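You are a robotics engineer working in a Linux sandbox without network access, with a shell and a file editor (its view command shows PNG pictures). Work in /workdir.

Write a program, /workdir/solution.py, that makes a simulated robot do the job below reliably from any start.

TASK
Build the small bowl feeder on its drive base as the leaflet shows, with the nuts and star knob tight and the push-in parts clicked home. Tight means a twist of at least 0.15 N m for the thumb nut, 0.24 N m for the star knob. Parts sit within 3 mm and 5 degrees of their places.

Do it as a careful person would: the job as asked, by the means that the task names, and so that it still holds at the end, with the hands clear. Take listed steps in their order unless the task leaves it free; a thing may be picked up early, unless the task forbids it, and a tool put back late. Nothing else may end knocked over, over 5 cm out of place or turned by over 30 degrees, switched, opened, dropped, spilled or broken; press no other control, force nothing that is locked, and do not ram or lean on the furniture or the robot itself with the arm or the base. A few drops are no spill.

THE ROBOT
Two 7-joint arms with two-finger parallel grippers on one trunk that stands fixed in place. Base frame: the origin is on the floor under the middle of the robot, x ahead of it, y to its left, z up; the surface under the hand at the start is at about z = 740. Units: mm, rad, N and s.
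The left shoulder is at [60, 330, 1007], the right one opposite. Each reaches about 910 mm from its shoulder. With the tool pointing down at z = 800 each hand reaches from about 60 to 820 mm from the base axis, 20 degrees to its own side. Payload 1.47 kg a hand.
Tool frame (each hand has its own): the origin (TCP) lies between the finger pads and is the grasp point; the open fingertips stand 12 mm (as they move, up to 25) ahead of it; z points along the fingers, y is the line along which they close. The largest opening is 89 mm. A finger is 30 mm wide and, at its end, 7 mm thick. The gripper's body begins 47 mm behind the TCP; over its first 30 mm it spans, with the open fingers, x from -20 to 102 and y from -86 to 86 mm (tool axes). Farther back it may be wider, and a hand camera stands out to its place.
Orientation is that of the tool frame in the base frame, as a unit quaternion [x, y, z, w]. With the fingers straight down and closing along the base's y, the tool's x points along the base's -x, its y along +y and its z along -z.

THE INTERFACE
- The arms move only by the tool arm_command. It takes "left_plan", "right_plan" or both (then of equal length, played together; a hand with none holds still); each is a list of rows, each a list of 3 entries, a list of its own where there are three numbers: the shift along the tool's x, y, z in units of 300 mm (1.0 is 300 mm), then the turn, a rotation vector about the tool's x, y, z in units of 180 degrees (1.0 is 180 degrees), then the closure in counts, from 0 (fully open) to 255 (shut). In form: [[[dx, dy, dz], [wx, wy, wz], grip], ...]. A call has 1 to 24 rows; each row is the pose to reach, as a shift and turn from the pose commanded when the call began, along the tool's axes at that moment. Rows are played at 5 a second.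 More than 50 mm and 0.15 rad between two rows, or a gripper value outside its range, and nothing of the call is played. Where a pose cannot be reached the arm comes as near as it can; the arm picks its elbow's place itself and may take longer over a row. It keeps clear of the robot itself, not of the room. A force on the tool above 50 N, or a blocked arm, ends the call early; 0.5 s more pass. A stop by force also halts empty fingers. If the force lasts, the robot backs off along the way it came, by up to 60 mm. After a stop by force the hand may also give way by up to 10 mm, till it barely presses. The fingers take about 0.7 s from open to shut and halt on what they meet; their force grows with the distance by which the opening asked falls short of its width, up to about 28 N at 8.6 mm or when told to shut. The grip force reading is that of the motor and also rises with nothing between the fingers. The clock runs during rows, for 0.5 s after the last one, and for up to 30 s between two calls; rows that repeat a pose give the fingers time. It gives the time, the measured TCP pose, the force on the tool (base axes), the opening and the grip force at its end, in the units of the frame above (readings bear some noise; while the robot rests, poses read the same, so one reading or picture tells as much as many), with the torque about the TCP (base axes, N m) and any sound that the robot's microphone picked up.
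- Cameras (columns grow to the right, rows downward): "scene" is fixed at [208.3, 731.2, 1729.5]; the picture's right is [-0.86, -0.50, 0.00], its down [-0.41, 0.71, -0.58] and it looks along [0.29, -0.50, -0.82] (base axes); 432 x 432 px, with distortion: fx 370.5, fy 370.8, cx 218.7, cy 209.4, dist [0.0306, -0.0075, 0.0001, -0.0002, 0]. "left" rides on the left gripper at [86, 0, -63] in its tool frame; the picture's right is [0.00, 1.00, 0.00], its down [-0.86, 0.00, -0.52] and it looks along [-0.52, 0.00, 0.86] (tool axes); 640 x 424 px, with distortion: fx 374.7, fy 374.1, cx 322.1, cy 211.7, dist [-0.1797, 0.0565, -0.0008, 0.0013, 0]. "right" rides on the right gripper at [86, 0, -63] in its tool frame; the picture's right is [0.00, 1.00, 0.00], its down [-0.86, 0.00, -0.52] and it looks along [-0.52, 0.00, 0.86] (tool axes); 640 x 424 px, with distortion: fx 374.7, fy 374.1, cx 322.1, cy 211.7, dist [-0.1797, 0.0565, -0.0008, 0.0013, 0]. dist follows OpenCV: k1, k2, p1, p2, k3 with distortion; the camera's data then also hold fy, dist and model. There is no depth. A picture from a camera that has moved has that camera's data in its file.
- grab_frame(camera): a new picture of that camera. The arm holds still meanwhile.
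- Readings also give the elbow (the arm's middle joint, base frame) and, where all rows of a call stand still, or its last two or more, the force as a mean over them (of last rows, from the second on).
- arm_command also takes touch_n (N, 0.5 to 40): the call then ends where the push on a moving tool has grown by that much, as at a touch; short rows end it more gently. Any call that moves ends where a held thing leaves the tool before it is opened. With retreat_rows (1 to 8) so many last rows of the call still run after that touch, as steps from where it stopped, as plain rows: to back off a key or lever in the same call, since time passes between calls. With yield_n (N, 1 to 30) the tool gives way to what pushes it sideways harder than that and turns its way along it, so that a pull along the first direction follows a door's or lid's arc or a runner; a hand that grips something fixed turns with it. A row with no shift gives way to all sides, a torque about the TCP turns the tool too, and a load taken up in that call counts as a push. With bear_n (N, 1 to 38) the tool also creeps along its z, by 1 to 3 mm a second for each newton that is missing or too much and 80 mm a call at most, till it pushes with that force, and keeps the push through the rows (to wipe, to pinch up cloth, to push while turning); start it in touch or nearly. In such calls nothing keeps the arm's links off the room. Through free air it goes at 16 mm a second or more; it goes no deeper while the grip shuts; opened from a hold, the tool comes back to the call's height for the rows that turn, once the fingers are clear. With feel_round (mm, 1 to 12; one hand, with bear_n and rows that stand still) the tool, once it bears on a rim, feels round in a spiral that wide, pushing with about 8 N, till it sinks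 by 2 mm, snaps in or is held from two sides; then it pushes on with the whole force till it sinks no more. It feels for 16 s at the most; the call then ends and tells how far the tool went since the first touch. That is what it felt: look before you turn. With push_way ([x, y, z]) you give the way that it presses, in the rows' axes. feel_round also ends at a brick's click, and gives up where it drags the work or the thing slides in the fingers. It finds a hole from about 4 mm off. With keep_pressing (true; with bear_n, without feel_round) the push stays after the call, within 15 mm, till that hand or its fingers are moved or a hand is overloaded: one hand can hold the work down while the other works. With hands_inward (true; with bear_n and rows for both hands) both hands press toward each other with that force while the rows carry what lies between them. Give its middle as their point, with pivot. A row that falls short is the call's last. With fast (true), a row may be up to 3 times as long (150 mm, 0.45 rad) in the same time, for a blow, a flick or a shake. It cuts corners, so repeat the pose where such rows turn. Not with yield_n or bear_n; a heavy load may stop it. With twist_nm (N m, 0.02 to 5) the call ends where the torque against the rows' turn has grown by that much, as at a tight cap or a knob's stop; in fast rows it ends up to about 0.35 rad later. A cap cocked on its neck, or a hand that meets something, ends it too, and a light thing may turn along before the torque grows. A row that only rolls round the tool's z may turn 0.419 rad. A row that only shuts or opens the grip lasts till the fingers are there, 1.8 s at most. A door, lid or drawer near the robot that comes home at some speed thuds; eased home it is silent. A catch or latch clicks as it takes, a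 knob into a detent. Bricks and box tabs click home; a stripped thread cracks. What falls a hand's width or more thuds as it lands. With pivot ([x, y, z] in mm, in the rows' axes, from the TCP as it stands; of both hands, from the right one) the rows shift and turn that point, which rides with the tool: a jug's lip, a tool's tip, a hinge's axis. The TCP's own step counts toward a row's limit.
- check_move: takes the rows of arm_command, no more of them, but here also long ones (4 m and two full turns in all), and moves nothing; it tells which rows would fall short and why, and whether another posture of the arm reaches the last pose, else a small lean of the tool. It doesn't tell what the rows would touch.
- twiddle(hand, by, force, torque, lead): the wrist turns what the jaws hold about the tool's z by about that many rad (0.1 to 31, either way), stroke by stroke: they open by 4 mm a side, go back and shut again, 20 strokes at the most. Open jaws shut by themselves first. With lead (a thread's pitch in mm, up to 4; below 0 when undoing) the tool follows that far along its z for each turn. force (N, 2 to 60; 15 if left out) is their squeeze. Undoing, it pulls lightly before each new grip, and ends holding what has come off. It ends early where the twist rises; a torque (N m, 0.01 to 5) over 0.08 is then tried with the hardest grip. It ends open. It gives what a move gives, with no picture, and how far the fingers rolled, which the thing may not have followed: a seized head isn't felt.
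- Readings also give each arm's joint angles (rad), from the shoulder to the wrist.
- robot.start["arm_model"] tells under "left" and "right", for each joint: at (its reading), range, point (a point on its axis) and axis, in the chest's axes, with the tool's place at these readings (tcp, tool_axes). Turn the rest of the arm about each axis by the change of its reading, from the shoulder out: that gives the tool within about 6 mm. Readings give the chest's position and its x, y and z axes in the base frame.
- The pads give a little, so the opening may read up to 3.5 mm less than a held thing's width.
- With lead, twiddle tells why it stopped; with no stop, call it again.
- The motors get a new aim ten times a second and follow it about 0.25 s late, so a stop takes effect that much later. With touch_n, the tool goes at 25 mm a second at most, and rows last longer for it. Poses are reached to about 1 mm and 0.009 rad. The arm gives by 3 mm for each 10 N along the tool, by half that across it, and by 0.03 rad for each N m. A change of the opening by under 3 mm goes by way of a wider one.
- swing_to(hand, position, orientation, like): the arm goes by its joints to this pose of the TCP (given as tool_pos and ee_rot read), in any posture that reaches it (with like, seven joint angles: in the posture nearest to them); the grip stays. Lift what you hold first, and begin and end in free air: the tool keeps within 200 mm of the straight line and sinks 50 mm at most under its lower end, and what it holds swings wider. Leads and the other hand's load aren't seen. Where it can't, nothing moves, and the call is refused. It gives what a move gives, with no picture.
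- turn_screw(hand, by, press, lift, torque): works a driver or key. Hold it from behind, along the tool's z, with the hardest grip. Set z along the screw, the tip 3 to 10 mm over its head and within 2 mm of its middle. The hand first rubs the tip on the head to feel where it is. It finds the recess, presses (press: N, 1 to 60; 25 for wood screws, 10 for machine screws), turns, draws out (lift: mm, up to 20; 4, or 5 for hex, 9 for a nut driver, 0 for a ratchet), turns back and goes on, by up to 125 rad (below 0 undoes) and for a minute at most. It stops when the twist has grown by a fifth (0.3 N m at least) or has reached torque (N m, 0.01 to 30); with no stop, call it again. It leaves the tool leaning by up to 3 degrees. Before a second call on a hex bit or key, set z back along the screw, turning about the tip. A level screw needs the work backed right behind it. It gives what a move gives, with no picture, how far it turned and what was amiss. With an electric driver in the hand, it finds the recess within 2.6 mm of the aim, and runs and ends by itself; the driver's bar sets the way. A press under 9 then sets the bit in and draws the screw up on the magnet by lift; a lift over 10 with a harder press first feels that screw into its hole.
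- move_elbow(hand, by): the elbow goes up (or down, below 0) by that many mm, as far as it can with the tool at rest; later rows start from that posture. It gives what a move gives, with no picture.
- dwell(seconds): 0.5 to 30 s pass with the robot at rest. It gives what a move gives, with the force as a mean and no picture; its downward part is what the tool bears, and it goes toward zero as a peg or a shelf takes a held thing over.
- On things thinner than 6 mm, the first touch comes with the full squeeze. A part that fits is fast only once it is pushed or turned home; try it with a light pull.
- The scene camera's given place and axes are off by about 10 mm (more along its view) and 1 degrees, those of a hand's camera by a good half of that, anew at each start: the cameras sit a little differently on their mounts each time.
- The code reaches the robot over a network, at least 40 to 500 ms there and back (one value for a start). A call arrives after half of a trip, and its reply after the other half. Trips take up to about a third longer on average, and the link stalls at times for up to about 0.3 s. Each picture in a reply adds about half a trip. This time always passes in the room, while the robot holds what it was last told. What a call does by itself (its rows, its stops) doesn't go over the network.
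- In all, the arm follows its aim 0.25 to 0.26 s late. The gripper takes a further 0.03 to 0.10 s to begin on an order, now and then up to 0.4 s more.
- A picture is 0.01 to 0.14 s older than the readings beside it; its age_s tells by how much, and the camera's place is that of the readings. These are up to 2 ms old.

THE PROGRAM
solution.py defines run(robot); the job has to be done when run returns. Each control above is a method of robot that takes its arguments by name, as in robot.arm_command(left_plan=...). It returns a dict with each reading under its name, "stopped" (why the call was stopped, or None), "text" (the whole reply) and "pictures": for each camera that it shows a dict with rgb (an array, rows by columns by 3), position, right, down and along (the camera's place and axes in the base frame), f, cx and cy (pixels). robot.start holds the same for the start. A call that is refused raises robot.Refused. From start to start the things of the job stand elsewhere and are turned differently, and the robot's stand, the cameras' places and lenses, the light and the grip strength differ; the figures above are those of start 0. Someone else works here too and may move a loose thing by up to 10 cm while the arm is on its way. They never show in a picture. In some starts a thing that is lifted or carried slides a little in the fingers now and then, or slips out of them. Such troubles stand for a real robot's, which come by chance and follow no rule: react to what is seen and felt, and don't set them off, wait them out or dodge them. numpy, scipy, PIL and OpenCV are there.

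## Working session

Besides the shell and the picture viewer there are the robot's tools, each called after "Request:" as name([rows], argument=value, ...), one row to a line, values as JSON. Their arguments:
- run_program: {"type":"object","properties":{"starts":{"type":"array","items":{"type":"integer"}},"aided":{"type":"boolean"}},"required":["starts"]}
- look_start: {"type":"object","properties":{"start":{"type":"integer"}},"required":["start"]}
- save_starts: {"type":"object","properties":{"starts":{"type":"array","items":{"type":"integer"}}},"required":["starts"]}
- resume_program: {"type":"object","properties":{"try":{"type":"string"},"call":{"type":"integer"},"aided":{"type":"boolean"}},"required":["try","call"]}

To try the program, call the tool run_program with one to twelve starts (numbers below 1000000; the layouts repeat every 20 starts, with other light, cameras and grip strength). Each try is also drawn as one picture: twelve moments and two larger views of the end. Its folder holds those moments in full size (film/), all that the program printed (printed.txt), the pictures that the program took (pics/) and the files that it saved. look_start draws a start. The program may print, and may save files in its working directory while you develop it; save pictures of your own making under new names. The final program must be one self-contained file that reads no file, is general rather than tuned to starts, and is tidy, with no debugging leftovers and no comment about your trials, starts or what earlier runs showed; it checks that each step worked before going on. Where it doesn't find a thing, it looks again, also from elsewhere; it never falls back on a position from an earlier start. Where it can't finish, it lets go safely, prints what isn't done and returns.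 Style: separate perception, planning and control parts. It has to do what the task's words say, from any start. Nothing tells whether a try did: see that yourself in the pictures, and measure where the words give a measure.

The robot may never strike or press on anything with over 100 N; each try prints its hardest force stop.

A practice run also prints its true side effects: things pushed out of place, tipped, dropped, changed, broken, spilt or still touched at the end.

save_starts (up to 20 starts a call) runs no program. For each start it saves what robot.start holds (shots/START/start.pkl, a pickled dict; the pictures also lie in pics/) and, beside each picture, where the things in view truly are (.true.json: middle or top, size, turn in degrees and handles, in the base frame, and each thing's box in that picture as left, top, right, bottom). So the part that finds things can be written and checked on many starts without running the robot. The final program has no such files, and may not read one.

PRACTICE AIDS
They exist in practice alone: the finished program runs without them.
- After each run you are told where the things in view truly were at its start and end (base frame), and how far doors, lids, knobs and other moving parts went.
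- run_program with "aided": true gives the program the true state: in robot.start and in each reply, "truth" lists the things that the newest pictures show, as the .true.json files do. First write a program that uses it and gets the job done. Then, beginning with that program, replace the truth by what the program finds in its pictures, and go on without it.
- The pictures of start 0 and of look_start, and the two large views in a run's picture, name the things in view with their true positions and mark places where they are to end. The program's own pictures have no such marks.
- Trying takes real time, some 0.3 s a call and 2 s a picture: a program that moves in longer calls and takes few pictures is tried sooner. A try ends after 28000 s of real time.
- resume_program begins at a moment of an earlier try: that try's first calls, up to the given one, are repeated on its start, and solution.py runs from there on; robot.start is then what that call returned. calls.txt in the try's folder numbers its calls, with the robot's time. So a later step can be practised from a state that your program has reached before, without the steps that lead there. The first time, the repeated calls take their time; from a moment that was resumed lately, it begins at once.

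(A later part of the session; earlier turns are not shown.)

```bash
cd /workdir && cat src/00_head* src/20_kit* src/22_leaflet* src/25_gripper*
```

```text
"""Builds the small bowl feeder on its drive base.

The file has five parts: the shapes of the kit, perception (finding those shapes in
the hand cameras' pictures), planning (reach and clearance), control (moving, gripping,
fitting, screwing) and the job itself. Lengths are in mm, angles in rad, forces in N,
and poses are 4 x 4 matrices in the robot's base frame.
"""
import itertools
import re
from collections import Counter
from contextlib import suppress
from dataclasses import dataclass, field, replace
from functools import cache, cached_property, partial

import cv2
import numpy as np
from scipy.spatial.transform import Rotation

PI = np.pi
TABLE_Z = 740.0
UP = np.array([0.0, 0.0, 1.0])


def pose(position=(0, 0, 0), turn=(0, 0, 0)):
    """A pose from a position and a rotation vector."""
    result = np.eye(4)
    result[:3, :3] = cv2.Rodrigues(np.asarray(turn, float))[0]
    result[:3, 3] = position
    return result


def poses_of(turns, positions):
    """A stack of poses from rotation matrices and positions."""
    result = np.tile(np.eye(4), (len(positions), 1, 1))
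    result[:, :3, :3], result[:, :3, 3] = turns, positions
    return result


def upright(x=0.0, y=0.0, z=0.0, yaw=0.0):
    c, s = np.cos(yaw), np.sin(yaw)
    return np.array([[c, -s, 0, x], [s, c, 0, y], [0, 0, 1, z], [0, 0, 0, 1.0]])


def inverse(frame):
    result = np.eye(4)
    result[:3, :3] = frame[:3, :3].T
    result[:3, 3] = -frame[:3, 3] @ frame[:3, :3]
    return result


def place(frame, points):
    """Points given in a frame, as seen from outside it."""
    return np.asarray(points, float) @ frame[:3, :3].T + frame[:3, 3]


def shifted(frame, by):
    result = frame.copy()
    result[:3, 3] += by
    return result


def rotation_vector(frame):
    return Rotation.from_matrix(frame[:3, :3]).as_rotvec()


def halfway(a, b):
    between = inverse(a) @ b
    return a @ pose(between[:3, 3] / 2, rotation_vector(between) / 2)


def yaw_of(frame):
    return np.arctan2(frame[1, 0], frame[0, 0])


def wrap(angle, period=2 * PI):
    return (angle + period / 2) % period - period / 2


def unit(vectors):
    return vectors / np.maximum(np.linalg.norm(vectors, axis=-1, keepdims=True), 1e-9)


def distance(a, b):
    return float(np.linalg.norm(a[:3, 3] - b[:3, 3]))


@dataclass(eq=False)
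class Shape:
    """A kind of thing. Its frame has the origin under its axis, on the face that it stands on."""
    name: str
    solids: list
    key: str                # the colour by which it is first noticed
    fold: int = 1           # how many turns about z look the same; 0 for a round thing
    plain: bool = True      # whether its faces have only the colours given

    def __post_init__(self):
        self.edges = np.vstack([solid.edges() for solid in self.solids])
        self.corners = np.vstack([ring for solid in self.solids for ring in (solid.foot, solid.head)])
        self.radius = np.hypot(*self.corners[:, :2].T).max()
        self.height = self.corners[:, 2].max()
        self.centre = (self.corners.min(0) + self.corners.max(0)) / 2
        self.extent = np.linalg.norm(self.corners - self.centre, axis=1).max()

    @cached_property
    def skin(self):
        return np.vstack([solid.skin(3.0 if self.radius < 100 else 5.0) for solid in self.solids])

    @cached_property
    def faces(self):
        """All faces' corners in one array, where each face begins in it, their normals and colours."""
        rings, normals, colours = zip(*(face for solid in self.solids for face in solid.faces()))
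        return np.vstack(rings), np.cumsum([0, *map(len, rings)]), np.array(normals), colours


def lobes(radius, depth, z):
    ring = circle(1.0, z, sides=36)
    ring[:, :2] *= (radius + depth * np.cos(np.arange(36) * PI / 3))[:, None]
    return ring


BASE = Shape("drive base", [
    block(198.3, 293.5, 0, 11.8, "grey", -10.2, -57.4),
    drum(78, 11.8, 37.1, "blue", sides=64), drum(78, 37.1, 40.2, "blue", top=75, sides=64),
    *thrice(socket(23.05, 35.05, 3.7, 40.2, 52.9, "blue", 52)),
    drum(10.9, 40.2, 112.5, "metal"), drum(10.9, 112.5, 114.5, "metal", top=8.7),
    block(139.4, 55.5, 11.8, 44.6, "cream", 14, -170),
    drum(2.9, 44.6, 58, "metal", -32, -170),
    drum(9.7, 44.6, 57, "dark", 13, -170, bore=6.3),
    socket(22.8, 28.8, 2.75, 44.6, 53.5, "dark", 58, -170),
    socket(14.75, 14.75, 3.75, 11.8, 43.9, "metal", 35, -105),
    *[drum(12.1, 11.8, 31.9, "metal", -91.6, y, bore=9.25) for y in (-85, -155)]], "blue")
RACK = Shape("rack", [block(36, 199, 0, 2, "grey"), block(35.7, 159.8, 2, 26.3, "wood")], "wood", 2)
LEAFLET = Shape("leaflet", [Solid(oblong(195, 420, 0), oblong(3, 420, 257, 51), "cream")], "cream", plain=False)

KNOB = Shape("speed knob", [drum(11.7, 0, 15.8, "yellow", foot_bore=3.7), drum(11.7, 15.8, 17, "yellow", top=10.8)], "yellow", 0)
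FUSE = Shape("fuse", [drum(5.9, 0, 13.3, "metal"), drum(8.35, 13.3, 27, "red", top=7.6)], "red", 0)
RELAY = Shape("relay", [block(21.6, 27.5, 0, 8, "dark"), block(21.6, 27.5, 8, 35.3, "blue")], "blue", 2)
COIL = Shape("magnet coil", [drum(24.1, 0, 2, "metal", foot_bore=11.8, sides=32), drum(22, 2, 54, "orange", sides=32),
                             drum(24.1, 54, 55.6, "metal", bore=11.8, sides=32)], "orange", 0)
SPRING = Shape("spring pack", [
    block(32.8, 21.5, 0, 22, "metal"), Solid(oblong(5.8, 19, 22, -6.7), oblong(5.8, 19, 62.5, 6.9), "blue"),
    block(21.7, 21.7, 62.5, 76, "metal", 7.1), drum(2.85, 76, 96.3, "metal", 7.1, sides=12)], "blue")
PLATE = Shape("armature plate", [
    *thrice(block(18, 20.7, 0, 7.7, "red", 37), drum(12.4, 0, 7.7, "red", 52.5, bore=4.05, foot_bore=4.05)),
    drum(31.1, 0, 7.7, "red", sides=32), drum(19, 7.7, 31.8, "red"),
    Solid(circle(11.4, 31.8, sides=6, start=0.134), circle(11.4, 39.7, sides=6, start=0.134), "metal"),
    drum(3.9, 39.7, 65.8, "metal", sides=12)], "red", 3)
NUT = Shape("thumb nut", [drum(6.6, 0, 4.4, "brass", foot_bore=3.6), drum(10.65, 4.4, 15, "brass", bore=3.9)], "brass", 0)
BOWL = Shape("feeder bowl", [
    drum(70, 0, 6, "green", sides=48),
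    Solid(circle(20.9, 6), circle(20.9, 9.8), "grey", True, [circle(12.2, 9.8, sides=6, start=PI / 6)]),
    Wall(circle(79, 0, sides=64), circle(79.3, 45, sides=64), "any", True, [circle(77, 45, sides=64)]),
    block(52, 17.1, 45.4, 47.4, "yellow", 25.9, -75.6), block(52, 2, 47.4, 54, "yellow", 25.9, -83.1)], "green")
CONE = Shape("centre cone", [drum(26.1, 0, 7.3, "cream", foot_bore=4.6, sides=32),
                             drum(26.1, 7.3, 11.5, "cream", top=11.6, bore=4.6, sides=32)], "cream", 0)
STAR = Shape("star knob", [
    drum(9, 0, 17.3, "brass", foot_bore=4.5), Lobed(lobes(17.6, 1.3, 17.3), lobes(17.6, 1.35, 26.8), "dark", True),
    Lobed(lobes(17.6, 1.35, 26.8), lobes(14.9, 1.2, 29.7), "dark", True)], "dark", 6)
PILLAR = Shape("rail pillar", [drum(7.9, 0, 165.4, "grey"), drum(3.85, 165.4, 177.6, "grey", sides=12)], "grey", 0)
RAIL = Shape("feed rail", [
    block(123.7, 37.9, 0, 8.4, "metal", 0, 7.1, [circle(4.75, z, x) for x in (-35, 35) for z in (0, 8.4)]),
    socket(15.2, 12.4, 2.55, 8.4, 16, "metal", 0, -1.4),
    *[block(123.7, 6.8, 8.4, 16.4, "grey", 0, y) for y in (10.55, 22.6)]], "grey")
SENSOR = Shape("rail sensor", [block(15.4, 11.5, 0, 29.8, "orange", holes=[circle(2.0, 29.8, sides=12)])], "orange", 2)
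POST = Shape("square post", [block(13.4, 13.4, 0, 180, "dark")], "dark", 4)
SWITCH = Shape("level switch", [
    block(27.5, 27.5, 0, 22.5, "green", holes=[oblong(14.75, 14.75, 0)]), block(27.5, 27.5, 22.5, 44, "green"),
    block(50.5, 5.8, 36.2, 39.6, "grey", 39),
    block(2.4, 22.1, 1.2, 37.3, "metal", 65.4)], "green")

IN_RACK = [(POST, upright(0, -60, 4)), (PILLAR, upright(0, 0, 4)), (PILLAR, upright(0, 60, 4))]
FULL_RACK = Shape("rack", RACK.solids + [solid.moved(at) for shape, at in IN_RACK for solid in shape.solids], "wood")

# The loose parts and their numbers, the most telling first.
LOOSE = {BOWL: 1, PLATE: 1, COIL: 1, SPRING: 3, SWITCH: 1, RELAY: 1, RAIL: 1, CONE: 1, STAR: 1, NUT: 3, KNOB: 1,
         SENSOR: 1, FUSE: 1}


@dataclass(eq=False)
class Thing:
    shape: Shape
    pose: np.ndarray
    score: float = 1.0      # how well the pictures bear it out
    seen: float = 0.0       # how much of its edges they show, in pixels
    fitted: bool = False    # whether it is part of the feeder or the bench
    lost: bool = False      # whether it is no longer at its pose

    @property
    def middle(self):
        return place(self.pose, self.shape.centre)

    @property
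    def standing(self):
        """Whether it stands upright on the table or in the rack."""
        return self.pose[2, 2] > 1 - 1e-7 and self.pose[2, 3] < TABLE_Z + 5

    def deviation(self, other):
        """How far another pose lies from this one: in mm, and in rad beyond what symmetry hides."""
        turn, fold = self.pose[:3, :3].T @ other[:3, :3], self.shape.fold
        twist = wrap(np.arctan2(turn[1, 0] - turn[0, 1], turn[0, 0] + turn[1, 1]), 2 * PI / fold) if fold else 0.0
        return distance(self.pose, other), np.hypot(np.arccos(turn[2, 2].clip(-1, 1)), twist)


@dataclass(frozen=True)
class Pinch:
    """A place where a part can be held."""
    point: tuple            # comes to lie between the pads
    axis: str               # the line along which they close: "x", "y", "z", or "round" for any level one
    width: float
    depth: float            # how far the fingertips should reach past the point
    floor: float = -np.inf  # the height in the part below which the fingers may not go


PINCHES = {
    KNOB: [Pinch((0, 0, 11), "round", 23.4, 6)],
    FUSE: [Pinch((0, 0, 21), "round", 16.4, 6)],
    RELAY: [Pinch((0, 0, 25), "y", 28, 10), Pinch((0, 0, 25), "x", 22, 10)],
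    COIL: [Pinch((0, 0, 44), "round", 48, 14), Pinch((0, 0, 32), "round", 48, 10)],
    SPRING: [Pinch((7.1, 0, 69), axis, 21.7, 11) for axis in "yx"],
    PLATE: [Pinch((0, 0, 23), "round", 37.6, 11)],
    NUT: [Pinch((0, 0, 10), "round", 21.4, 5)],
    BOWL: [Pinch((78, 0, 36), "x", 5, 13, floor=22.5)],
    CONE: [Pinch((0, 0, 5), "round", 52, 3.3)],
    STAR: [Pinch((0, 0, 22), "y", 36, 7)],
    PILLAR: [Pinch((0, 0, z), "round", 16, 14) for z in (150, 125)],
    RAIL: [*[Pinch((x, 7.1, 6), "y", 37.9, 4) for x in (0, 35, -35)], Pinch((0, 13, 8.2), "z", 16.4, 6)],
    SENSOR: [Pinch((0, 0, 22), "y", 12, 9), Pinch((0, 0, 22), "x", 16, 9)],
    POST: [Pinch((0, 0, z), "y", 14, 14) for z in (164, 135)],
    SWITCH: [Pinch((0, 0, 30), "y", 27.5, 12), Pinch((0, 0, 16), "x", 27.5, 8), Pinch((0, 0, 22), "z", 44, 8)],
}


@dataclass(eq=False)
class Step:
    """The fitting of one part."""
    shape: Shape
    seat: np.ndarray        # its place, in the frame of the drive base
    entry: float            # how far above that place it stays if it lands on the rim
    rests_on: tuple = ()    # the steps whose parts give it its place, if not the base
    clicks: bool = False
    pitch: float = 0.0      # of its thread, if it is screwed on
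    torque: float = 0.0     # N m, a little over what counts as tight
    passage: float = 0.0    # the height of a stud that it has to pass before it enters

    @property
    def rise(self):
        """How high over its place the part is brought."""
        return max(self.entry, self.passage) + 14


def leaflet_steps():
    """The steps in the order of the leaflet."""
    panel = [Step(KNOB, upright(-32, -170, 46), 12.3, clicks=True),
             Step(FUSE, upright(13, -170, 45), 12.2, clicks=True),
             Step(RELAY, upright(58, -170, 46), 9.1, clicks=True)]
    coil = Step(COIL, upright(0, 0, 40), 74.5)
    springs = [Step(SPRING, upright(yaw=k * 2 * PI / 3) @ upright(52, 0, 40, -PI / 2), 14) for k in range(3)]
    plate = Step(PLATE, upright(0, 0, 116, np.radians(-7.67)), 21.5, tuple(springs))
    nuts = [Step(NUT, spring.seat @ upright(7.1, 0, 84), 13.2, (spring,), pitch=1.0, torque=0.2) for spring in springs]
    bowl = Step(BOWL, upright(0, 0, 148, -PI / 2), 8, (plate,), passage=34)
    cone = Step(CONE, upright(0, 0, 158), 24, (plate,))
    star = Step(STAR, upright(0, 0, 170), 12.5, (plate,), pitch=1.25, torque=0.3)
    pillars = [Step(PILLAR, upright(-91.6, y, 12), 19.9, clicks=True) for y in (-85, -155)]
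    rail = Step(RAIL, upright(-91.6, -120, 177.1, -PI / 2), 12.5, tuple(pillars))
    sensor = Step(SENSOR, rail.seat @ upright(0, -1.4, 8.2), 9.5, (rail,), clicks=True)
    post = Step(POST, upright(35, -105, 12), 31.5)
    switch = Step(SWITCH, upright(35, -105, 170, PI / 2), 22, (post,))
    return [*panel, coil, *springs, plate, *nuts, bowl, cone, star, *pillars, rail, sensor, post, switch]
FULL_OPENING = 88.8
FINGER_HALF_WIDTH = 15.5
SPARE_OPENING = 10.0        # how much wider than a part the fingers open round it


def fingertip(opening):
    """How far the fingertips stand ahead of the TCP; they swing on links."""
    return np.sqrt(55.0 ** 2 - (opening / 2 - 9.0) ** 2) - 30.3


def gripper_boxes(opening):
    """The hand as boxes in the tool's frame: x from, to, y from, to, z from, to; mirrored in y."""
    y, z, x = opening / 2, fingertip(opening), FINGER_HALF_WIDTH
    return np.array([
        [-x, x, y, y + 7, z - 11, z], [-x, x, y, y + 13.5, z - 42, z - 11], [-x, x, y - 2, y + 18, z - 55, z - 42],
        [-13, 13, y - 2, y + 30, z - 90, z - 50], [-13, 13, y - 2, y + 51, z - 100, z - 59],
        [-25, 25, -55, 55, -90, -47], [-33, 33, -56, 56, -120, -90], [-42, 42, -56, 56, -290, -120],
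        [-56, -28, -25, 25, -122, -85], [70, 114, -20, 20, -105, -58], [30, 90, -8, 8, -135, -90]])


def finger_shape(opening):
    """The two fingers, in the tool's frame."""
    return Shape("fingers", [block(x1 - x0, y1 - y0, z0, z1, "dark", (x0 + x1) / 2, side * (y0 + y1) / 2)
                             for x0, x1, y0, y1, z0, z1 in gripper_boxes(opening)[:3] + [-1, 1, 0, 3, 0, 1]
                             for side in (-1, 1)], "dark", plain=False)
```

```bash
cd /workdir && cat src/50_kinematics* src/55_clearance* 
```

```text
# ======================================================================================
# Planning
# ======================================================================================

def pointing_down(position, yaw, lean=0.0):
    """The tool pointing down. At yaw 0 its camera looks ahead; lean tips the fingers that way."""
    return upright(*position, yaw) @ pose(turn=(0, PI - lean, 0))


def tool_yaw(tools):
    return np.arctan2(-tools[..., 0, 1], tools[..., 1, 1])


def backed_off(tools, by):
    """Poses of the tool drawn back along its fingers."""
    return tools @ pose((0, 0, -by))


class Arm:
    """The kinematics of one arm, in the posture with the elbow up. Most methods take a stack of poses."""
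    REST = np.array([0.0, 0.0, 0.0, 1.8, 0.0, 1.34, 0.0])
    MOVING = [0, 1, 3, 4, 5, 6]
    STRAIGHTEST = 0.62      # the elbow's angle, a little short of full stretch
    CROSSING = 225.0        # how far it may work on the side of the other arm, which waits there

    def __init__(self, model, chest):
        self.at = np.array(model["at"])
        self.limits = np.array(model["range"])
        self.points = place(chest, model["point"])
        self.axes = np.array(model["axis"]) @ chest[:3, :3].T
        self.tool = np.eye(4)
        self.tool[:3] = np.c_[np.transpose(model["tool_axes"]), model["tcp"]]
        self.tool = chest @ self.tool
        self.shoulder = self.points[1]
        self.sense, self.side = np.sign(self.axes[0, 2]), np.sign(self.shoulder[1])
        self.waiting = pointing_down([330, 430 * self.side, 1100], 0.75 * PI * self.side)

    def forward(self, joints):
        """The tool's poses, and a point on each joint's axis with that axis."""
        turns, shifts, points, axes = np.tile(np.eye(3), (len(joints), 1, 1)), np.zeros((len(joints), 3)), [], []
        for point, axis, angles in zip(self.points, self.axes, (joints - self.at).T[..., None, None]):
            points.append(turns @ point + shifts)
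            axes.append(turns @ axis)
            cross = np.cross(np.eye(3), axis)
            turns = turns @ (np.eye(3) + np.sin(angles) * cross + (1 - np.cos(angles)) * (cross @ cross))
            shifts = points[-1] - turns @ point
        return poses_of(turns, shifts) @ self.tool, np.stack(points, 1), np.stack(axes, 1)

    def polar(self, tools):
        """Bearing and distance from the shoulder, and the wrist's roll (0 with the camera outward)."""
        dx, dy = (tools[..., :2, 3] - self.shoulder[:2]).T
        bearing = np.arctan2(dy, dx)
        return bearing, np.hypot(dx, dy), wrap(tool_yaw(tools) - bearing - PI)

    def solve(self, tools):
        """The joint angles for poses of the tool, and which of those poses the arm can take."""
        bearing, _, roll = self.polar(tools)
        joints = np.tile(self.REST, (len(tools), 1))
        joints[:, 0], joints[:, 6] = self.sense * bearing, -self.sense * roll
        for _ in range(22):
            now, points, axes = self.forward(joints)
            turn = Rotation.from_matrix(tools[:, :3, :3] @ now[:, :3, :3].mT).as_rotvec()
            error = np.c_[(tools[:, :3, 3] - now[:, :3, 3]) / 300, turn]
            if np.abs(error).max() < 1e-3:
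                break
            slope = np.dstack([np.cross(axes, now[:, None, :3, 3] - points) / 300, axes])[:, self.MOVING]
            step = np.linalg.solve(slope @ slope.mT + 1e-3 * np.eye(6), slope @ error[..., None])[..., 0]
            joints[:, self.MOVING] += step * 0.5 / np.abs(step).max(1, keepdims=True).clip(0.5)
            joints[:, 3] = joints[:, 3].clip(self.STRAIGHTEST)
        margin = np.minimum(joints - self.limits[:, 0], self.limits[:, 1] - joints)
        ends = np.stack([tools[:, :3, 3], points[:, 5], points[:, 6]], 1)
        clear = ((ends[..., 1] * self.side > -self.CROSSING) & (ends[..., 0] > 130)
                 & (np.linalg.norm(ends[..., :2] - self.shoulder[:2], axis=2) > 150)).all(1)
        return joints, (np.abs(error).max(1) < 2e-3) & (margin.min(1) > 0.05) & (margin[:, 6] > 0.25) & (joints[:, 5] > 0.3) & clear

    @staticmethod
    def strain(joints):
        """How awkward postures are: near full stretch, or with the wrist near the end of its travel."""
        return 5 * (0.85 - joints[:, 3]).clip(0) + 3 * (np.abs(joints[:, 6]) - 2.2).clip(0) + 0.3 * np.abs(joints[:, 4])
LEAST_GAPS = np.array([0.8, 1.5, 3, 4, 4, 5, 5, 8, 5, 6, 5])       # round each of the hand's boxes


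def crowding(gaps):
    """The cost of the gaps round the hand's boxes; infinite where one is too small."""
    return np.where((gaps >= LEAST_GAPS).all(-1), 1.5 * (1 - gaps / (2.5 * LEAST_GAPS + 3)).clip(0).sum(-1), np.inf)


@cache
def hand_points(opening, spacing=np.inf):
    """For each of the hand's boxes its corners, or a lattice of points through it, in the tool's frame."""
    lattices = [np.array(list(itertools.product(*(np.linspace(low, high, int((high - low) / spacing) + 2)
                                                  for low, high in box.reshape(3, 2))))) for box in gripper_boxes(opening)]
    return [np.vstack([points, points * [1, -1, 1]]) for points in lattices]


def table_gaps(tools, width):
    """How high each of the hand's boxes stays above the table, from open to shut on a width."""
    corners = np.hstack([hand_points(width), hand_points(width + SPARE_OPENING)])
    return np.einsum("nj,bkj->nbk", tools[:, 2, :3], corners).min(2) + tools[:, 2, 3:] - TABLE_Z


def box_gaps(points, opening):
    """How near points in the tool's frame come to each of the hand's boxes."""
    boxes, points = gripper_boxes(opening), np.c_[points[:, 0], np.abs(points[:, 1]), points[:, 2]]
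    gaps = np.full(len(boxes), 25.0)
    points = points[((points > boxes[:, ::2].min(0) - 25) & (points < boxes[:, 1::2].max(0) + 8)).all(1)]
    if len(points):
        outside = np.maximum(boxes[:, None, ::2] - points, points - boxes[:, None, 1::2]).clip(0)
        gaps = np.minimum(gaps, np.sqrt((outside ** 2).sum(2).min(1)))
    return gaps


class Obstacles:
    """The surfaces that a hand has to keep off, as points and as a map of heights."""
    CELL, CORNER, CELLS = 4.0, np.array([0.0, -900.0]), np.array([300, 450])
    LINK_RADIUS = 55

    def __init__(self, things):
        self.points = np.vstack([place(thing.pose, thing.shape.skin) for thing in things] + [np.zeros((1, 3))])
        heights = np.full(self.CELLS, TABLE_Z, np.float32)
        np.maximum.at(heights, self.cells(self.points), self.points[:, 2])
        self.maps = {0: heights}

    def cells(self, points):
        return tuple(np.moveaxis(((points[..., :2] - self.CORNER) / self.CELL).clip(0, self.CELLS - 1).astype(int), -1, 0))

    def height(self, points, within):
        """The height of the tallest thing within a distance of each point."""
        if within not in self.maps:
            size = 2 * round(within / self.CELL) + 1
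            self.maps[within] = cv2.dilate(self.maps[0], cv2.getStructuringElement(cv2.MORPH_ELLIPSE, (size, size)))
        return self.maps[within][self.cells(points)]

    def gaps(self, tool, opening):
        points = self.points[self.points[:, 2] > tool[2, 3] - 90]
        return box_gaps(place(inverse(tool), points), opening)

    def spare_links(self, arm, joints):
        """For each posture, whether the forearm and the wrist keep clear."""
        points = arm.forward(joints)[1]
        spine = np.vstack([np.linspace(points[:, 3], points[:, 5], 9), np.linspace(points[:, 5], points[:, 6], 4)])
        return (spine[..., 2] - self.height(spine, self.LINK_RADIUS)).min(0) > self.LINK_RADIUS


def straight(start, goal, step, turn_step=0.12):
    """Poses along the direct way, the goal included."""
    turn = rotation_vector(inverse(start) @ goal)
    count = max(1, int(np.ceil(max(distance(start, goal) / step, np.linalg.norm(turn) / turn_step))))
    return [shifted(start @ pose(turn=turn * k / count), (goal[:3, 3] - start[:3, 3]) * k / count)
            for k in range(1, count + 1)]


def paced(way, step):
    """A way as poses that are at most a step, and a row's turn, apart."""
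    dense = [way[0]] + [tool for start, goal in itertools.pairwise(way) for tool in straight(start, goal, 4, 0.02)]
    rows = dense[:1]
    for tool, following in itertools.pairwise(dense):
        if distance(rows[-1], following) > step or np.linalg.norm(rotation_vector(inverse(rows[-1]) @ following)) > 0.13:
            rows.append(tool)
    return rows[1:] + dense[-1:]


def sweep(arm, start, goal, bulge, easing):
    """Poses round the shoulder from one pose to another, swerving aside and leaning less on the way."""
    ends = np.array([[*arm.polar(tool), *rotation_vector(upright(yaw=-tool_yaw(tool)) @ tool @ pose(turn=(0, -PI, 0))), tool[2, 3]]
                     for tool in (start, goal)])
    chord, change = goal[:3, 3] - start[:3, 3], np.abs(ends[1] - ends[0])
    turning = change[0] + change[2] + change[3:6].sum() + 3 * easing * np.abs(ends[:, 3:6]).max()
    count = int((np.hypot(*chord[:2]) + 2 * abs(bulge)) / 20 + turning / 0.1) + 2
    way, arch = np.linspace(*ends, count), np.sin(np.linspace(0, PI, count))[:, None]
    bearing, reach, roll = way[:, :3].T
    positions = np.c_[arm.shoulder[0] + reach * np.cos(bearing), arm.shoulder[1] + reach * np.sin(bearing), way[:, 6]]
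    turns = (Rotation.from_rotvec(np.outer(bearing + roll + PI, UP)) * Rotation.from_rotvec(way[:, 3:6] * (1 - easing * arch))
             * Rotation.from_rotvec([0, PI, 0]))
    return poses_of(turns.as_matrix(), positions + bulge * arch * unit(np.cross(UP, chord)))


def lifted(way, needs):
    """A way raised to the heights that it needs, in one climb and one descent."""
    along = np.r_[0, np.cumsum(np.linalg.norm(np.diff(way[:, :2, 3], axis=0), axis=1))]
    needs = needs.copy()
    needs[[0, -1]] = np.maximum(needs, way[:, 2, 3])[[0, -1]]
    needs = np.minimum(np.maximum.accumulate(needs), np.maximum.accumulate(needs[::-1])[::-1])
    way = way.copy()
    way[:, 2, 3] = (needs - 1.3 * np.abs(along[:, None] - along)).max(1)
    return way


def plan_route(arm, obstacles, table, start, goal, opening, load=None, headroom=120.0):
    """The way between two poses, without the upright legs at its ends; None if there is none.

    An empty hand keeps some headroom over the table. A load goes low and round things
    where it can, so that it would not fall far."""
    body = np.vstack(hand_points(opening, 22.0))
    if load:
        body, headroom = np.vstack([body, place(load.pose, load.shape.skin[::4]), place(load.pose, load.shape.corners)]), 0
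    side, over = (14, 14) if load else (22, 22)
    routes = []
    for easing, bulge in itertools.product((0, 1), (0, 60, -60, 130, -130, 220, -220)):
        if abs(bulge) > 0.7 * distance(start, goal):
            continue
        way = sweep(arm, start, goal, bulge, easing)
        points = body @ way[:, :3, :3].mT + way[:, None, :3, 3]
        floor = np.maximum(obstacles.height(points, side) + over, TABLE_Z + headroom)
        way = lifted(way, way[:, 2, 3] + (floor - points[..., 2]).max(1))
        track = np.concatenate([[start], way, [goal]]) @ (load.pose if load else np.eye(4))
        track, harm = track[:, :3, 3], 1.0
        if load:
            near_edge = ((track[:, :2] < table[0] + 70) | (track[:, :2] > table[1] - 70)).any(1)
            harm = (1 + (track[:, 2] - TABLE_Z) / 100 + 2 * (obstacles.height(track, side) > TABLE_Z + 5) + 2 * near_edge)[1:]
        routes.append((np.sum(harm * np.linalg.norm(np.diff(track, axis=0), axis=1)) * (1 + easing), way))
    for _, way in sorted(routes, key=lambda route: route[0]):
        joints, possible = arm.solve(way)
        legs = straight(start, way[0], 20)[1:] + straight(goal, way[-1], 20)[1:]
        if (possible[1:].all() and np.abs(np.diff(joints, axis=0)).max() < 0.7 and obstacles.spare_links(arm, joints)[1:].all()
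                and all(obstacles.gaps(tool, opening).min() > 0.5 for tool in legs)):
            return way
    return None


def viewpoints(arm, obstacles, target, span, roll):
    """Poses that the arm can take with its camera aimed at a point, from about a span away."""
    bearing = np.arctan2(*(target - arm.shoulder)[1::-1])
    tools = []
    for farther, lean in itertools.product((0, 60, 120), (0, -0.25, 0.2, -0.5, 0.45, -0.8)):
        tool = pointing_down((0, 0, 0), bearing + PI + roll, lean)
        tools.append(shifted(tool, target - place(tool @ MOUNT, (0, 0, span + farther))))
    tools = np.array(tools)
    points = np.vstack(hand_points(FULL_OPENING, 22.0)) @ tools[:, :3, :3].mT + tools[:, None, :3, 3]
    clear = (points[..., 2] - obstacles.height(points, 22).clip(TABLE_Z + 70)).min(1) > 25
    return tools[arm.solve(tools)[1] & clear]
```

```bash
cd /workdir && cat src/60_grasps* src/70_hand*
```

```text
@dataclass(eq=False)
class Grasp:
    """A way to hold a kind of part: the tool's pose in the part's frame."""
    shape: Shape
    pinch: Pinch
    pose: np.ndarray
    cost: float

    @property
    def opening(self):
        return self.pinch.width + SPARE_OPENING if self.pinch.width else 0.0

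    @cached_property
    def possible(self):
        """Whether the hand keeps clear of the part itself."""
        lowest = place(self.pose, hand_points(self.pinch.width)[0])[:, 2].min()
        gaps = box_gaps(place(inverse(self.pose), self.shape.skin), self.opening)
        return lowest >= self.pinch.floor and (gaps >= np.minimum(LEAST_GAPS, 3)).all()

    @cached_property
    def standoff(self):
        """How far back the hand has to be for its fingers to be well clear of the part."""
        rear = place(inverse(self.pose), self.shape.corners)[:, 2].min()
        return float(np.clip(fingertip(self.opening) - rear + 25, 50, 85))


def symmetries(shape):
    count = shape.fold or 24
    return np.array([upright(yaw=k * 2 * PI / count) for k in range(count)])


@cache
def grasps(shape):
    """All grasps of a shape that differ by more than its symmetry. Off the middle of the pads they cost more."""
    found = []
    for rank, pinch in enumerate(PINCHES[shape]):
        yaws = {"x": [90, 270], "y": [0, 180], "z": [0, 180], "round": range(0, 360, 20)}[pinch.axis]
        yaws = [yaw for yaw in yaws if yaw < 360 / (shape.fold or 24)]
        holds = [(across, depth, abs(across) / 4.5 + 2.5 * (1 - depth / pinch.depth) + 0.3 * rank)
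                 for across in (0, 6, -6, 11, -11) for depth in {pinch.depth, max(2.2, pinch.depth / 2), 2.2}]
        for yaw, lean, (across, depth, cost) in itertools.product(np.radians(yaws), np.radians(range(-180, 180, 15)), holds):
            tool = pose(pinch.point, (PI / 2 * (pinch.axis == "z"), 0, 0)) @ pointing_down((0, 0, 0), yaw, lean)
            found.append(Grasp(shape, pinch, tool @ pose((across, 0, depth - fingertip(pinch.width))), cost))
    return found


def posture_cost(tools, width):
    """The cost of the tool's lean; infinite where it leans too far or would meet the table."""
    lean, sideways = np.arccos(-tools[:, 2, 2].clip(-1, 1)), np.abs(np.arcsin(tools[:, 2, 1].clip(-1, 1)))
    cost = np.where((lean < 1.33) & (sideways < 0.65), 1.5 * lean + 2.5 * lean ** 2 + 2 * sideways, np.inf)
    return np.where((table_gaps(tools, width) >= LEAST_GAPS).all(1), cost, np.inf)


def levelled(part):
    """A part's pose, spun about its own axis till its y axis is level if the part is round."""
    return part.pose @ upright(yaw=np.arctan2(part.pose[2, 1], part.pose[2, 0]) * (part.shape.fold == 0))


def set_downs(grasp):
    """Ways to let a held part go just over the table, as the part's poses over the origin with their costs.

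    Upright is best; leaning so little that it rights itself comes next, and lying is last."""
    shape = grasp.shape
    foot = shape.corners[shape.corners[:, 2] < 0.1, :2]
    foot = np.ptp(foot, axis=0).min() / 2
    tools = np.array([grasp.pose] + [pose(turn=(side, 0, 0)) @ pointing_down((0, 0, 0), 0, lean)
                                     for side in (0, 0.6, -0.6) for lean in np.radians(range(-75, 46, 15))])
    parts = tools @ inverse(grasp.pose)
    sink = TABLE_Z - (parts[:, 2, :3] @ shape.corners.T).min(1) - parts[:, 2, 3]
    parts[:, 2, 3] += sink
    drop = (LEAST_GAPS + 0.7 - table_gaps(parts @ grasp.pose, grasp.pinch.width)).max(1).clip(0)
    parts[:, 2, 3] += drop
    parts[:, :2, 3] = -(parts[:, :3, :3] @ shape.centre)[:, :2]
    tilt = np.arccos(parts[:, 2, 2].clip(-1, 1))
    cost = (np.minimum(14 * (tilt / np.arctan2(foot, shape.centre[2])) ** 2, 18 + 2 * tilt) + 30 * (tilt - 1.75).clip(0)
            + np.where(drop < 14, drop / (1 + foot / 4), np.inf) + posture_cost(parts @ grasp.pose, grasp.pinch.width))
    return parts[np.isfinite(cost)], cost[np.isfinite(cost)]


@dataclass
class Transfer:
    """The carrying of a part: by which arm, how held, and the tool's poses at both ends."""
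    arm: Arm
    grasp: Grasp
    pick: np.ndarray
    goal: np.ndarray
    cost: float


def cheapest_first(options, patience=60):
    """Plans in about the order of their cost, from options that give their least cost and a maker of plans."""
    waiting = []
    for least, make in sorted((option for option in options if np.isfinite(option[0])), key=lambda option: option[0]):
        while waiting and waiting[0].cost < least + 1.5:
            yield waiting.pop(0)
        plans = make()
        if plans is not None:
            waiting, patience = sorted(waiting + plans, key=lambda plan: plan.cost), patience - 1
        if not patience:
            break
    yield from waiting


class Planner:
    """Chooses how a part is to be held and carried, among the other things on the table."""

    def __init__(self, arms, table, others, failures):
        self.arms, self.table, self.obstacles = arms, table, Obstacles(others)
        self.failures = failures        # poses of the tool at which something went wrong

    def stances(self, tools, grasp, arms):
        """For each arm, those of the tool's poses that it can take and leave, with their costs and wrist angles."""
        costs = posture_cost(tools, grasp.pinch.width)
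        tools, costs = tools[np.isfinite(costs)], costs[np.isfinite(costs)]
        for failed in self.failures:
            costs += 2 * ((np.linalg.norm(tools[:, :3, 3] - failed[:3, 3], axis=1) < 25)
                          & ((tools[:, :3, :3] * failed[:3, :3]).sum((1, 2)) > 2.8))

        @cache
        def room(k):
            return crowding(np.minimum(*(self.obstacles.gaps(backed_off(tools[k], by), grasp.opening) for by in (0, 35))))
        found = {arm: [] for arm in self.arms}
        for arm in arms if len(tools) else ():
            joints, possible = arm.solve(np.vstack([tools, backed_off(tools, grasp.standoff)]))
            possible = (possible & self.obstacles.spare_links(arm, joints)).reshape(2, -1).all(0)
            strain = arm.strain(joints).reshape(2, -1).max(0)
            found[arm] = [(tools[k], costs[k] + strain[k] + room(k), joints[k, 6])
                          for k in np.flatnonzero(possible) if np.isfinite(room(k))]
        return found

    def transfers(self, grasp, picks, goals, extra=0.0, holder=None):
        """The best few pairs of poses for picking up and putting down, or None if it cannot be picked up so.

        A holder has picked up already."""
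        if not (holder or grasp.possible):
            return None
        starts = {holder.arm: [(holder.tool, 0.0, 0.0)]} if holder else self.stances(picks, grasp, self.arms)
        if not any(starts.values()):
            return None
        ends = self.stances(goals, grasp, [arm for arm in starts if starts[arm]])
        plans = [Transfer(arm, grasp, pick, goal, grasp.cost + extra + cost + more + 0.2 * abs(wrist - later))
                 for arm in starts for pick, cost, wrist in starts[arm] for goal, more, later in ends[arm]]
        return sorted(plans, key=lambda plan: plan.cost)[::3][:4]

    @staticmethod
    def least(places, grasp):
        return posture_cost(places @ grasp.pose, grasp.pinch.width).min()

    def to_seat(self, part, seat):
        """Plans that take a part straight to its seat."""
        turns = symmetries(part.shape)
        picks, seats = levelled(part) @ turns, seat @ turns
        return cheapest_first((grasp.cost + self.least(picks, grasp) + self.least(seats[:1], grasp),
                               partial(self.transfers, grasp, picks @ grasp.pose, seats @ grasp.pose))
                              for grasp in grasps(part.shape) if grasp.pose[2, 2] < -0.2)

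    def free_spots(self, part, seat):
        """Open places on the table, handy for an arm that reaches the seat well, with their costs."""
        points = grid(self.table + [[100], [-100]], 20.0).reshape(-1, 3)
        half = part.shape.radius if part.pose[2, 2] > 0.9 and part.shape.height < 100 else part.shape.extent
        cost = np.hypot(*(points - part.middle)[:, :2].T) / 200 + np.hypot(*(points - seat[:3, 3])[:, :2].T) / 500
        for room, dearer in ((25, 99), (45, 2), (70, 1), (110, 0.6)):
            cost += dearer * (self.obstacles.height(points, round(half + room)) > TABLE_Z + 1)
        cost += np.min([sum((np.abs(np.hypot(*(at - arm.shoulder)[..., :2].T) - 480) - slack).clip(0) / 25
                            for at, slack in ((points, 130), (seat[:3, 3], 220))) for arm in self.arms], 0)
        spots = []
        for k in np.argsort(cost):
            if len(spots) < 6 and cost[k] < 50 and all(np.linalg.norm(points[k] - spot) > 90 for spot, _ in spots):
                spots.append((points[k], cost[k]))
        return spots

    def to_table(self, part, seat, held=None):
        """Plans that stand a part on open table, or bring it nearer to that. Held is a hand with its grasp."""
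        picks, spots, options = levelled(part) @ symmetries(part.shape), self.free_spots(part, seat), []
        spins = np.array([upright(yaw=yaw) for yaw in np.arange(12) * PI / 6])

        def plans(grasp, down, cost):
            found = []
            for spot, dearer in spots:
                more = self.transfers(grasp, picks @ grasp.pose, pose(spot) @ spins @ down @ grasp.pose, cost + dearer, held and held[0])
                if more is None or len(found) > 4:
                    return found or None
                found += more
            return found
        for grasp in [held[1]] if held else grasps(part.shape):
            least = 0.0 if held else self.least(picks, grasp)
            if np.isfinite(least):
                downs, costs = set_downs(grasp)
                for k in np.argsort(costs)[:8 if held else 2]:
                    rest = costs[k] - self.least(downs[k][None], grasp)
                    options.append((grasp.cost + least + costs[k], partial(plans, grasp, downs[k], rest)))
        return cheapest_first(options)
# ======================================================================================
# Control
# ======================================================================================

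class Trouble(Exception):
    """Something that did not work out as planned."""


class Slipped(Trouble):
    """A part has left the fingers."""


class Stuck(Exception):
    """The job cannot go on."""


class Link:
    """The robot, its latest readings, and whether the last catch that it heard took or let go."""

    def __init__(self, robot):
        self.robot, self.reading, self.latched = robot, robot.start, False

    def call(self, control, **arguments):
        try:
            self.reading = getattr(self.robot, control)(**arguments)
        except self.robot.Refused as refusal:
            raise Trouble(f"{control} was refused: {refusal}") from refusal
        for sound in re.findall("snap|pop", str(self.reading.get("heard"))):
            self.latched = sound == "snap"
        return self.reading


class Hand:
    """One arm with its gripper and its camera."""
    SHUT = 255
    GIVE = np.array([0.15, 0.15, 0.3])      # mm by which the arm yields for each newton
    HOPS = np.vstack([[0, 0, 0], circle(1.2, 0, sides=5), circle(2.5, 0, sides=7)])

    def __init__(self, link, side):
        self.link, self.side = link, side
        chest = np.eye(4)
        chest[:3] = np.c_[np.transpose(link.reading["chest axes"]), link.reading["chest position"]]
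        self.arm = Arm(link.reading["arm_model"][side], chest)
        self.camera = Camera()
        self.closure = 0
        self.load = None        # the part in the fingers, with its pose in the tool's frame

    def read(self, name):
        return self.link.reading[f"{self.side}_{name}"]

    @property
    def tool(self):
        return pose(self.read("tool_pos"), Rotation.from_quat(self.read("ee_rot")).as_rotvec())

    @property
    def opening(self):
        return self.read("gripper_width")

    def look(self):
        picture = self.link.robot.grab_frame(camera=self.side)["pictures"][self.side]
        return View(picture, self.camera, self.tool, self.opening)

    def play(self, way, **options):
        """Passes through poses of the tool, and tells whether nothing stopped it."""
        for first in range(0, len(way), 23):
            into = inverse(self.tool)
            rows = [[((into @ tool)[:3, 3] / 300).tolist(), (rotation_vector(into @ tool) / PI).tolist(), self.closure]
                    for tool in way[first:first + 23]]
            stopped = self.link.call("arm_command", **{f"{self.side}_plan": rows}, **options)["stopped"]
            if self.load and (self.opening < 1.5 or "left the tool" in str(stopped)):
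                raise Slipped(f"the {self.load.shape.name} slipped out of the fingers")
            if stopped:
                return False
        return True

    def follow(self, *legs):
        """Goes through free air, with a short halt after each leg so as not to cut the corner."""
        way, end = [], self.tool
        for leg in legs:
            rows = paced([end, *leg], 24 if self.load else 44)
            way, end = way + rows + rows[-1:] * (len(rows) > 1), rows[-1]
        through = self.play(way)
        if through and distance(self.tool, end) > 4:
            through = self.play(straight(self.tool, end, 20) + [end]) and distance(self.tool, end) < 10
        if not through:
            raise Trouble(f"the {self.side} arm did not get through: {self.link.reading['stopped'] or 'out of reach'}")

    def settle(self, goal):
        """Corrects the pose till the readings show the goal."""
        for _ in range(3):
            if distance(self.tool, goal) < 0.3 and np.linalg.norm(rotation_vector(inverse(self.tool) @ goal)) < 0.004:
                break
            self.play(straight(self.tool, goal, 20) + [goal])

    def feel(self, goal, force, step):
        """Goes straight towards a pose till it meets that much force; tells whether it met none."""
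        return self.play(straight(self.tool, goal, step), touch_n=force)

    def swing(self, goal):
        """Goes to a pose by the joints, which also brings the elbow back up."""
        self.link.call("swing_to", hand=self.side, position=goal[:3, 3].tolist(), like=self.arm.solve(goal[None])[0][0].tolist(),
                       orientation=Rotation.from_matrix(goal[:3, :3]).as_quat().tolist())

    def aim_fingers(self, opening):
        self.closure = int(np.clip(round(self.SHUT * (1 - opening / FULL_OPENING)), 0, self.SHUT))

    def set_fingers(self, opening):
        self.aim_fingers(opening)
        self.play([self.tool])

    def approach(self, goal):
        """Brings the empty fingers to a pose along their own line, minding any touch."""
        lined_up = backed_off(goal, -place(inverse(goal), self.tool[:3, 3])[2])
        if distance(self.tool, lined_up) > 1.5:
            self.follow([lined_up])
        if self.feel(goal, 5, 5.0):
            self.settle(goal)
        elif distance(self.tool, goal) > 1.5:
            self.follow([lined_up])
            raise Trouble("the fingers met something on their way in")

    def grip(self, shape, grasp, goal):
        """Shuts the fingers, which have been brought to a goal, on a part."""
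        self.set_fingers(0)
        if abs(self.opening - grasp.pinch.width) > 2.5 + 0.08 * grasp.pinch.width:
            width = self.opening
            self.let_go(grasp)
            raise Trouble(f"the fingers shut to {width:.0f} mm, which does not fit the {shape.name}")
        miss = inverse(self.tool) @ goal
        self.load = Thing(shape, pose(miss[:3, 3] * [1, 0, 1], rotation_vector(miss) * [0, 1, 0]) @ inverse(grasp.pose))

    def let_go(self, grasp):
        """Opens the fingers and draws them back clear of the part."""
        self.load = None
        self.set_fingers(grasp.opening)
        self.follow([backed_off(self.tool, grasp.standoff)])

    def abandon(self):
        """Lowers the load till it rests on whatever is under it, lets go and rises. Gives where it was left."""
        load, self.load, start = self.load, None, self.tool
        self.feel(shifted(start, (TABLE_Z - start[2, 3]) * UP), 3, 4.0)
        left = self.tool @ load.pose
        self.set_fingers(self.opening + SPARE_OPENING)
        self.feel(shifted(start, 30 * UP), 10, 5.0)
        return left

    def give_way(self, least):
        """Yields to the force on the tool, if it is over the least that matters."""
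        force = np.array(self.read("ft_force"))
        if np.linalg.norm(force) > least:
            self.play([shifted(self.tool, self.GIVE * force)])

    def push(self, goal, force):
        """Pushes down to a little below a pose's height, giving way to what presses from the side."""
        sideways = np.array(self.read("ft_force")) * [1, 1, 0]
        down = min(0.0, goal[2, 3] - self.tool[2, 3]) - 2 - self.GIVE[2] * force
        self.feel(shifted(self.tool, self.GIVE * sideways * (np.linalg.norm(sideways) > 2) + down * UP), force, 1.5)
        self.give_way(6)

    def insert(self, seat, step):
        """Lowers the load into its seat; where it lands on the rim, tries again a little to the side."""
        goal, hover = seat @ inverse(self.load.pose), max(step.entry, step.passage) + 2.5

        def height():
            return self.tool[2, 3] - goal[2, 3]

        def entered():
            return self.link.latched and step.clicks or height() < step.entry - 3.5
        if not self.feel(shifted(goal, hover * UP), 3, 3.0):
            hover = max(hover, height() + 2.5)
        for hop in self.HOPS:
            self.settle(shifted(goal, hop + hover * UP))
            if self.feel(shifted(goal, hop - 5 * UP), 3, 2.5) and not self.link.latched:
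                raise Trouble(f"the {step.shape.name} met nothing in its seat")
            for force in (8, 12) if step.clicks else (5, 5):
                if not entered() and height() < step.entry - 0.3:
                    self.push(goal, force)
            if entered():
                break
            hover = max(step.entry, height()) + 2.5
            self.follow([shifted(self.tool, (hover - height()) * UP)])
        else:
            raise Trouble(f"the {step.shape.name} did not find its seat")
        for force in () if step.pitch else (8, 12, 16, 20):
            if self.link.latched if step.clicks else force > 8 and height() < 2.5:
                break
            self.push(goal, force)

    def press(self, goal):
        """Presses with shut fingertips, which stand just over a part, till it clicks or goes no deeper."""
        self.feel(shifted(goal, -2 * UP), 3, 3.0)
        for force in (12, 20, 30):
            self.push(goal, force)
            if self.link.latched:
                break

    def screw(self, home, step):
        """Turns a part between the open fingers till it is tight; home is where the tool will then be."""
        height = self.tool[2, 3] - home[2, 3]
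        for _ in range(5):
            reply = self.link.call("twiddle", hand=self.side, by=20.0, lead=step.pitch, torque=step.torque)
            self.aim_fingers(self.opening)
            if reply["stopped"]:
                return "torque" in reply["stopped"]
            height = max(0.0, height - step.pitch * abs(reply["fingers rolled"]) / (2 * PI))
            self.settle(pointing_down(home[:3, 3] + height * UP, tool_yaw(self.tool)))
        return False
```

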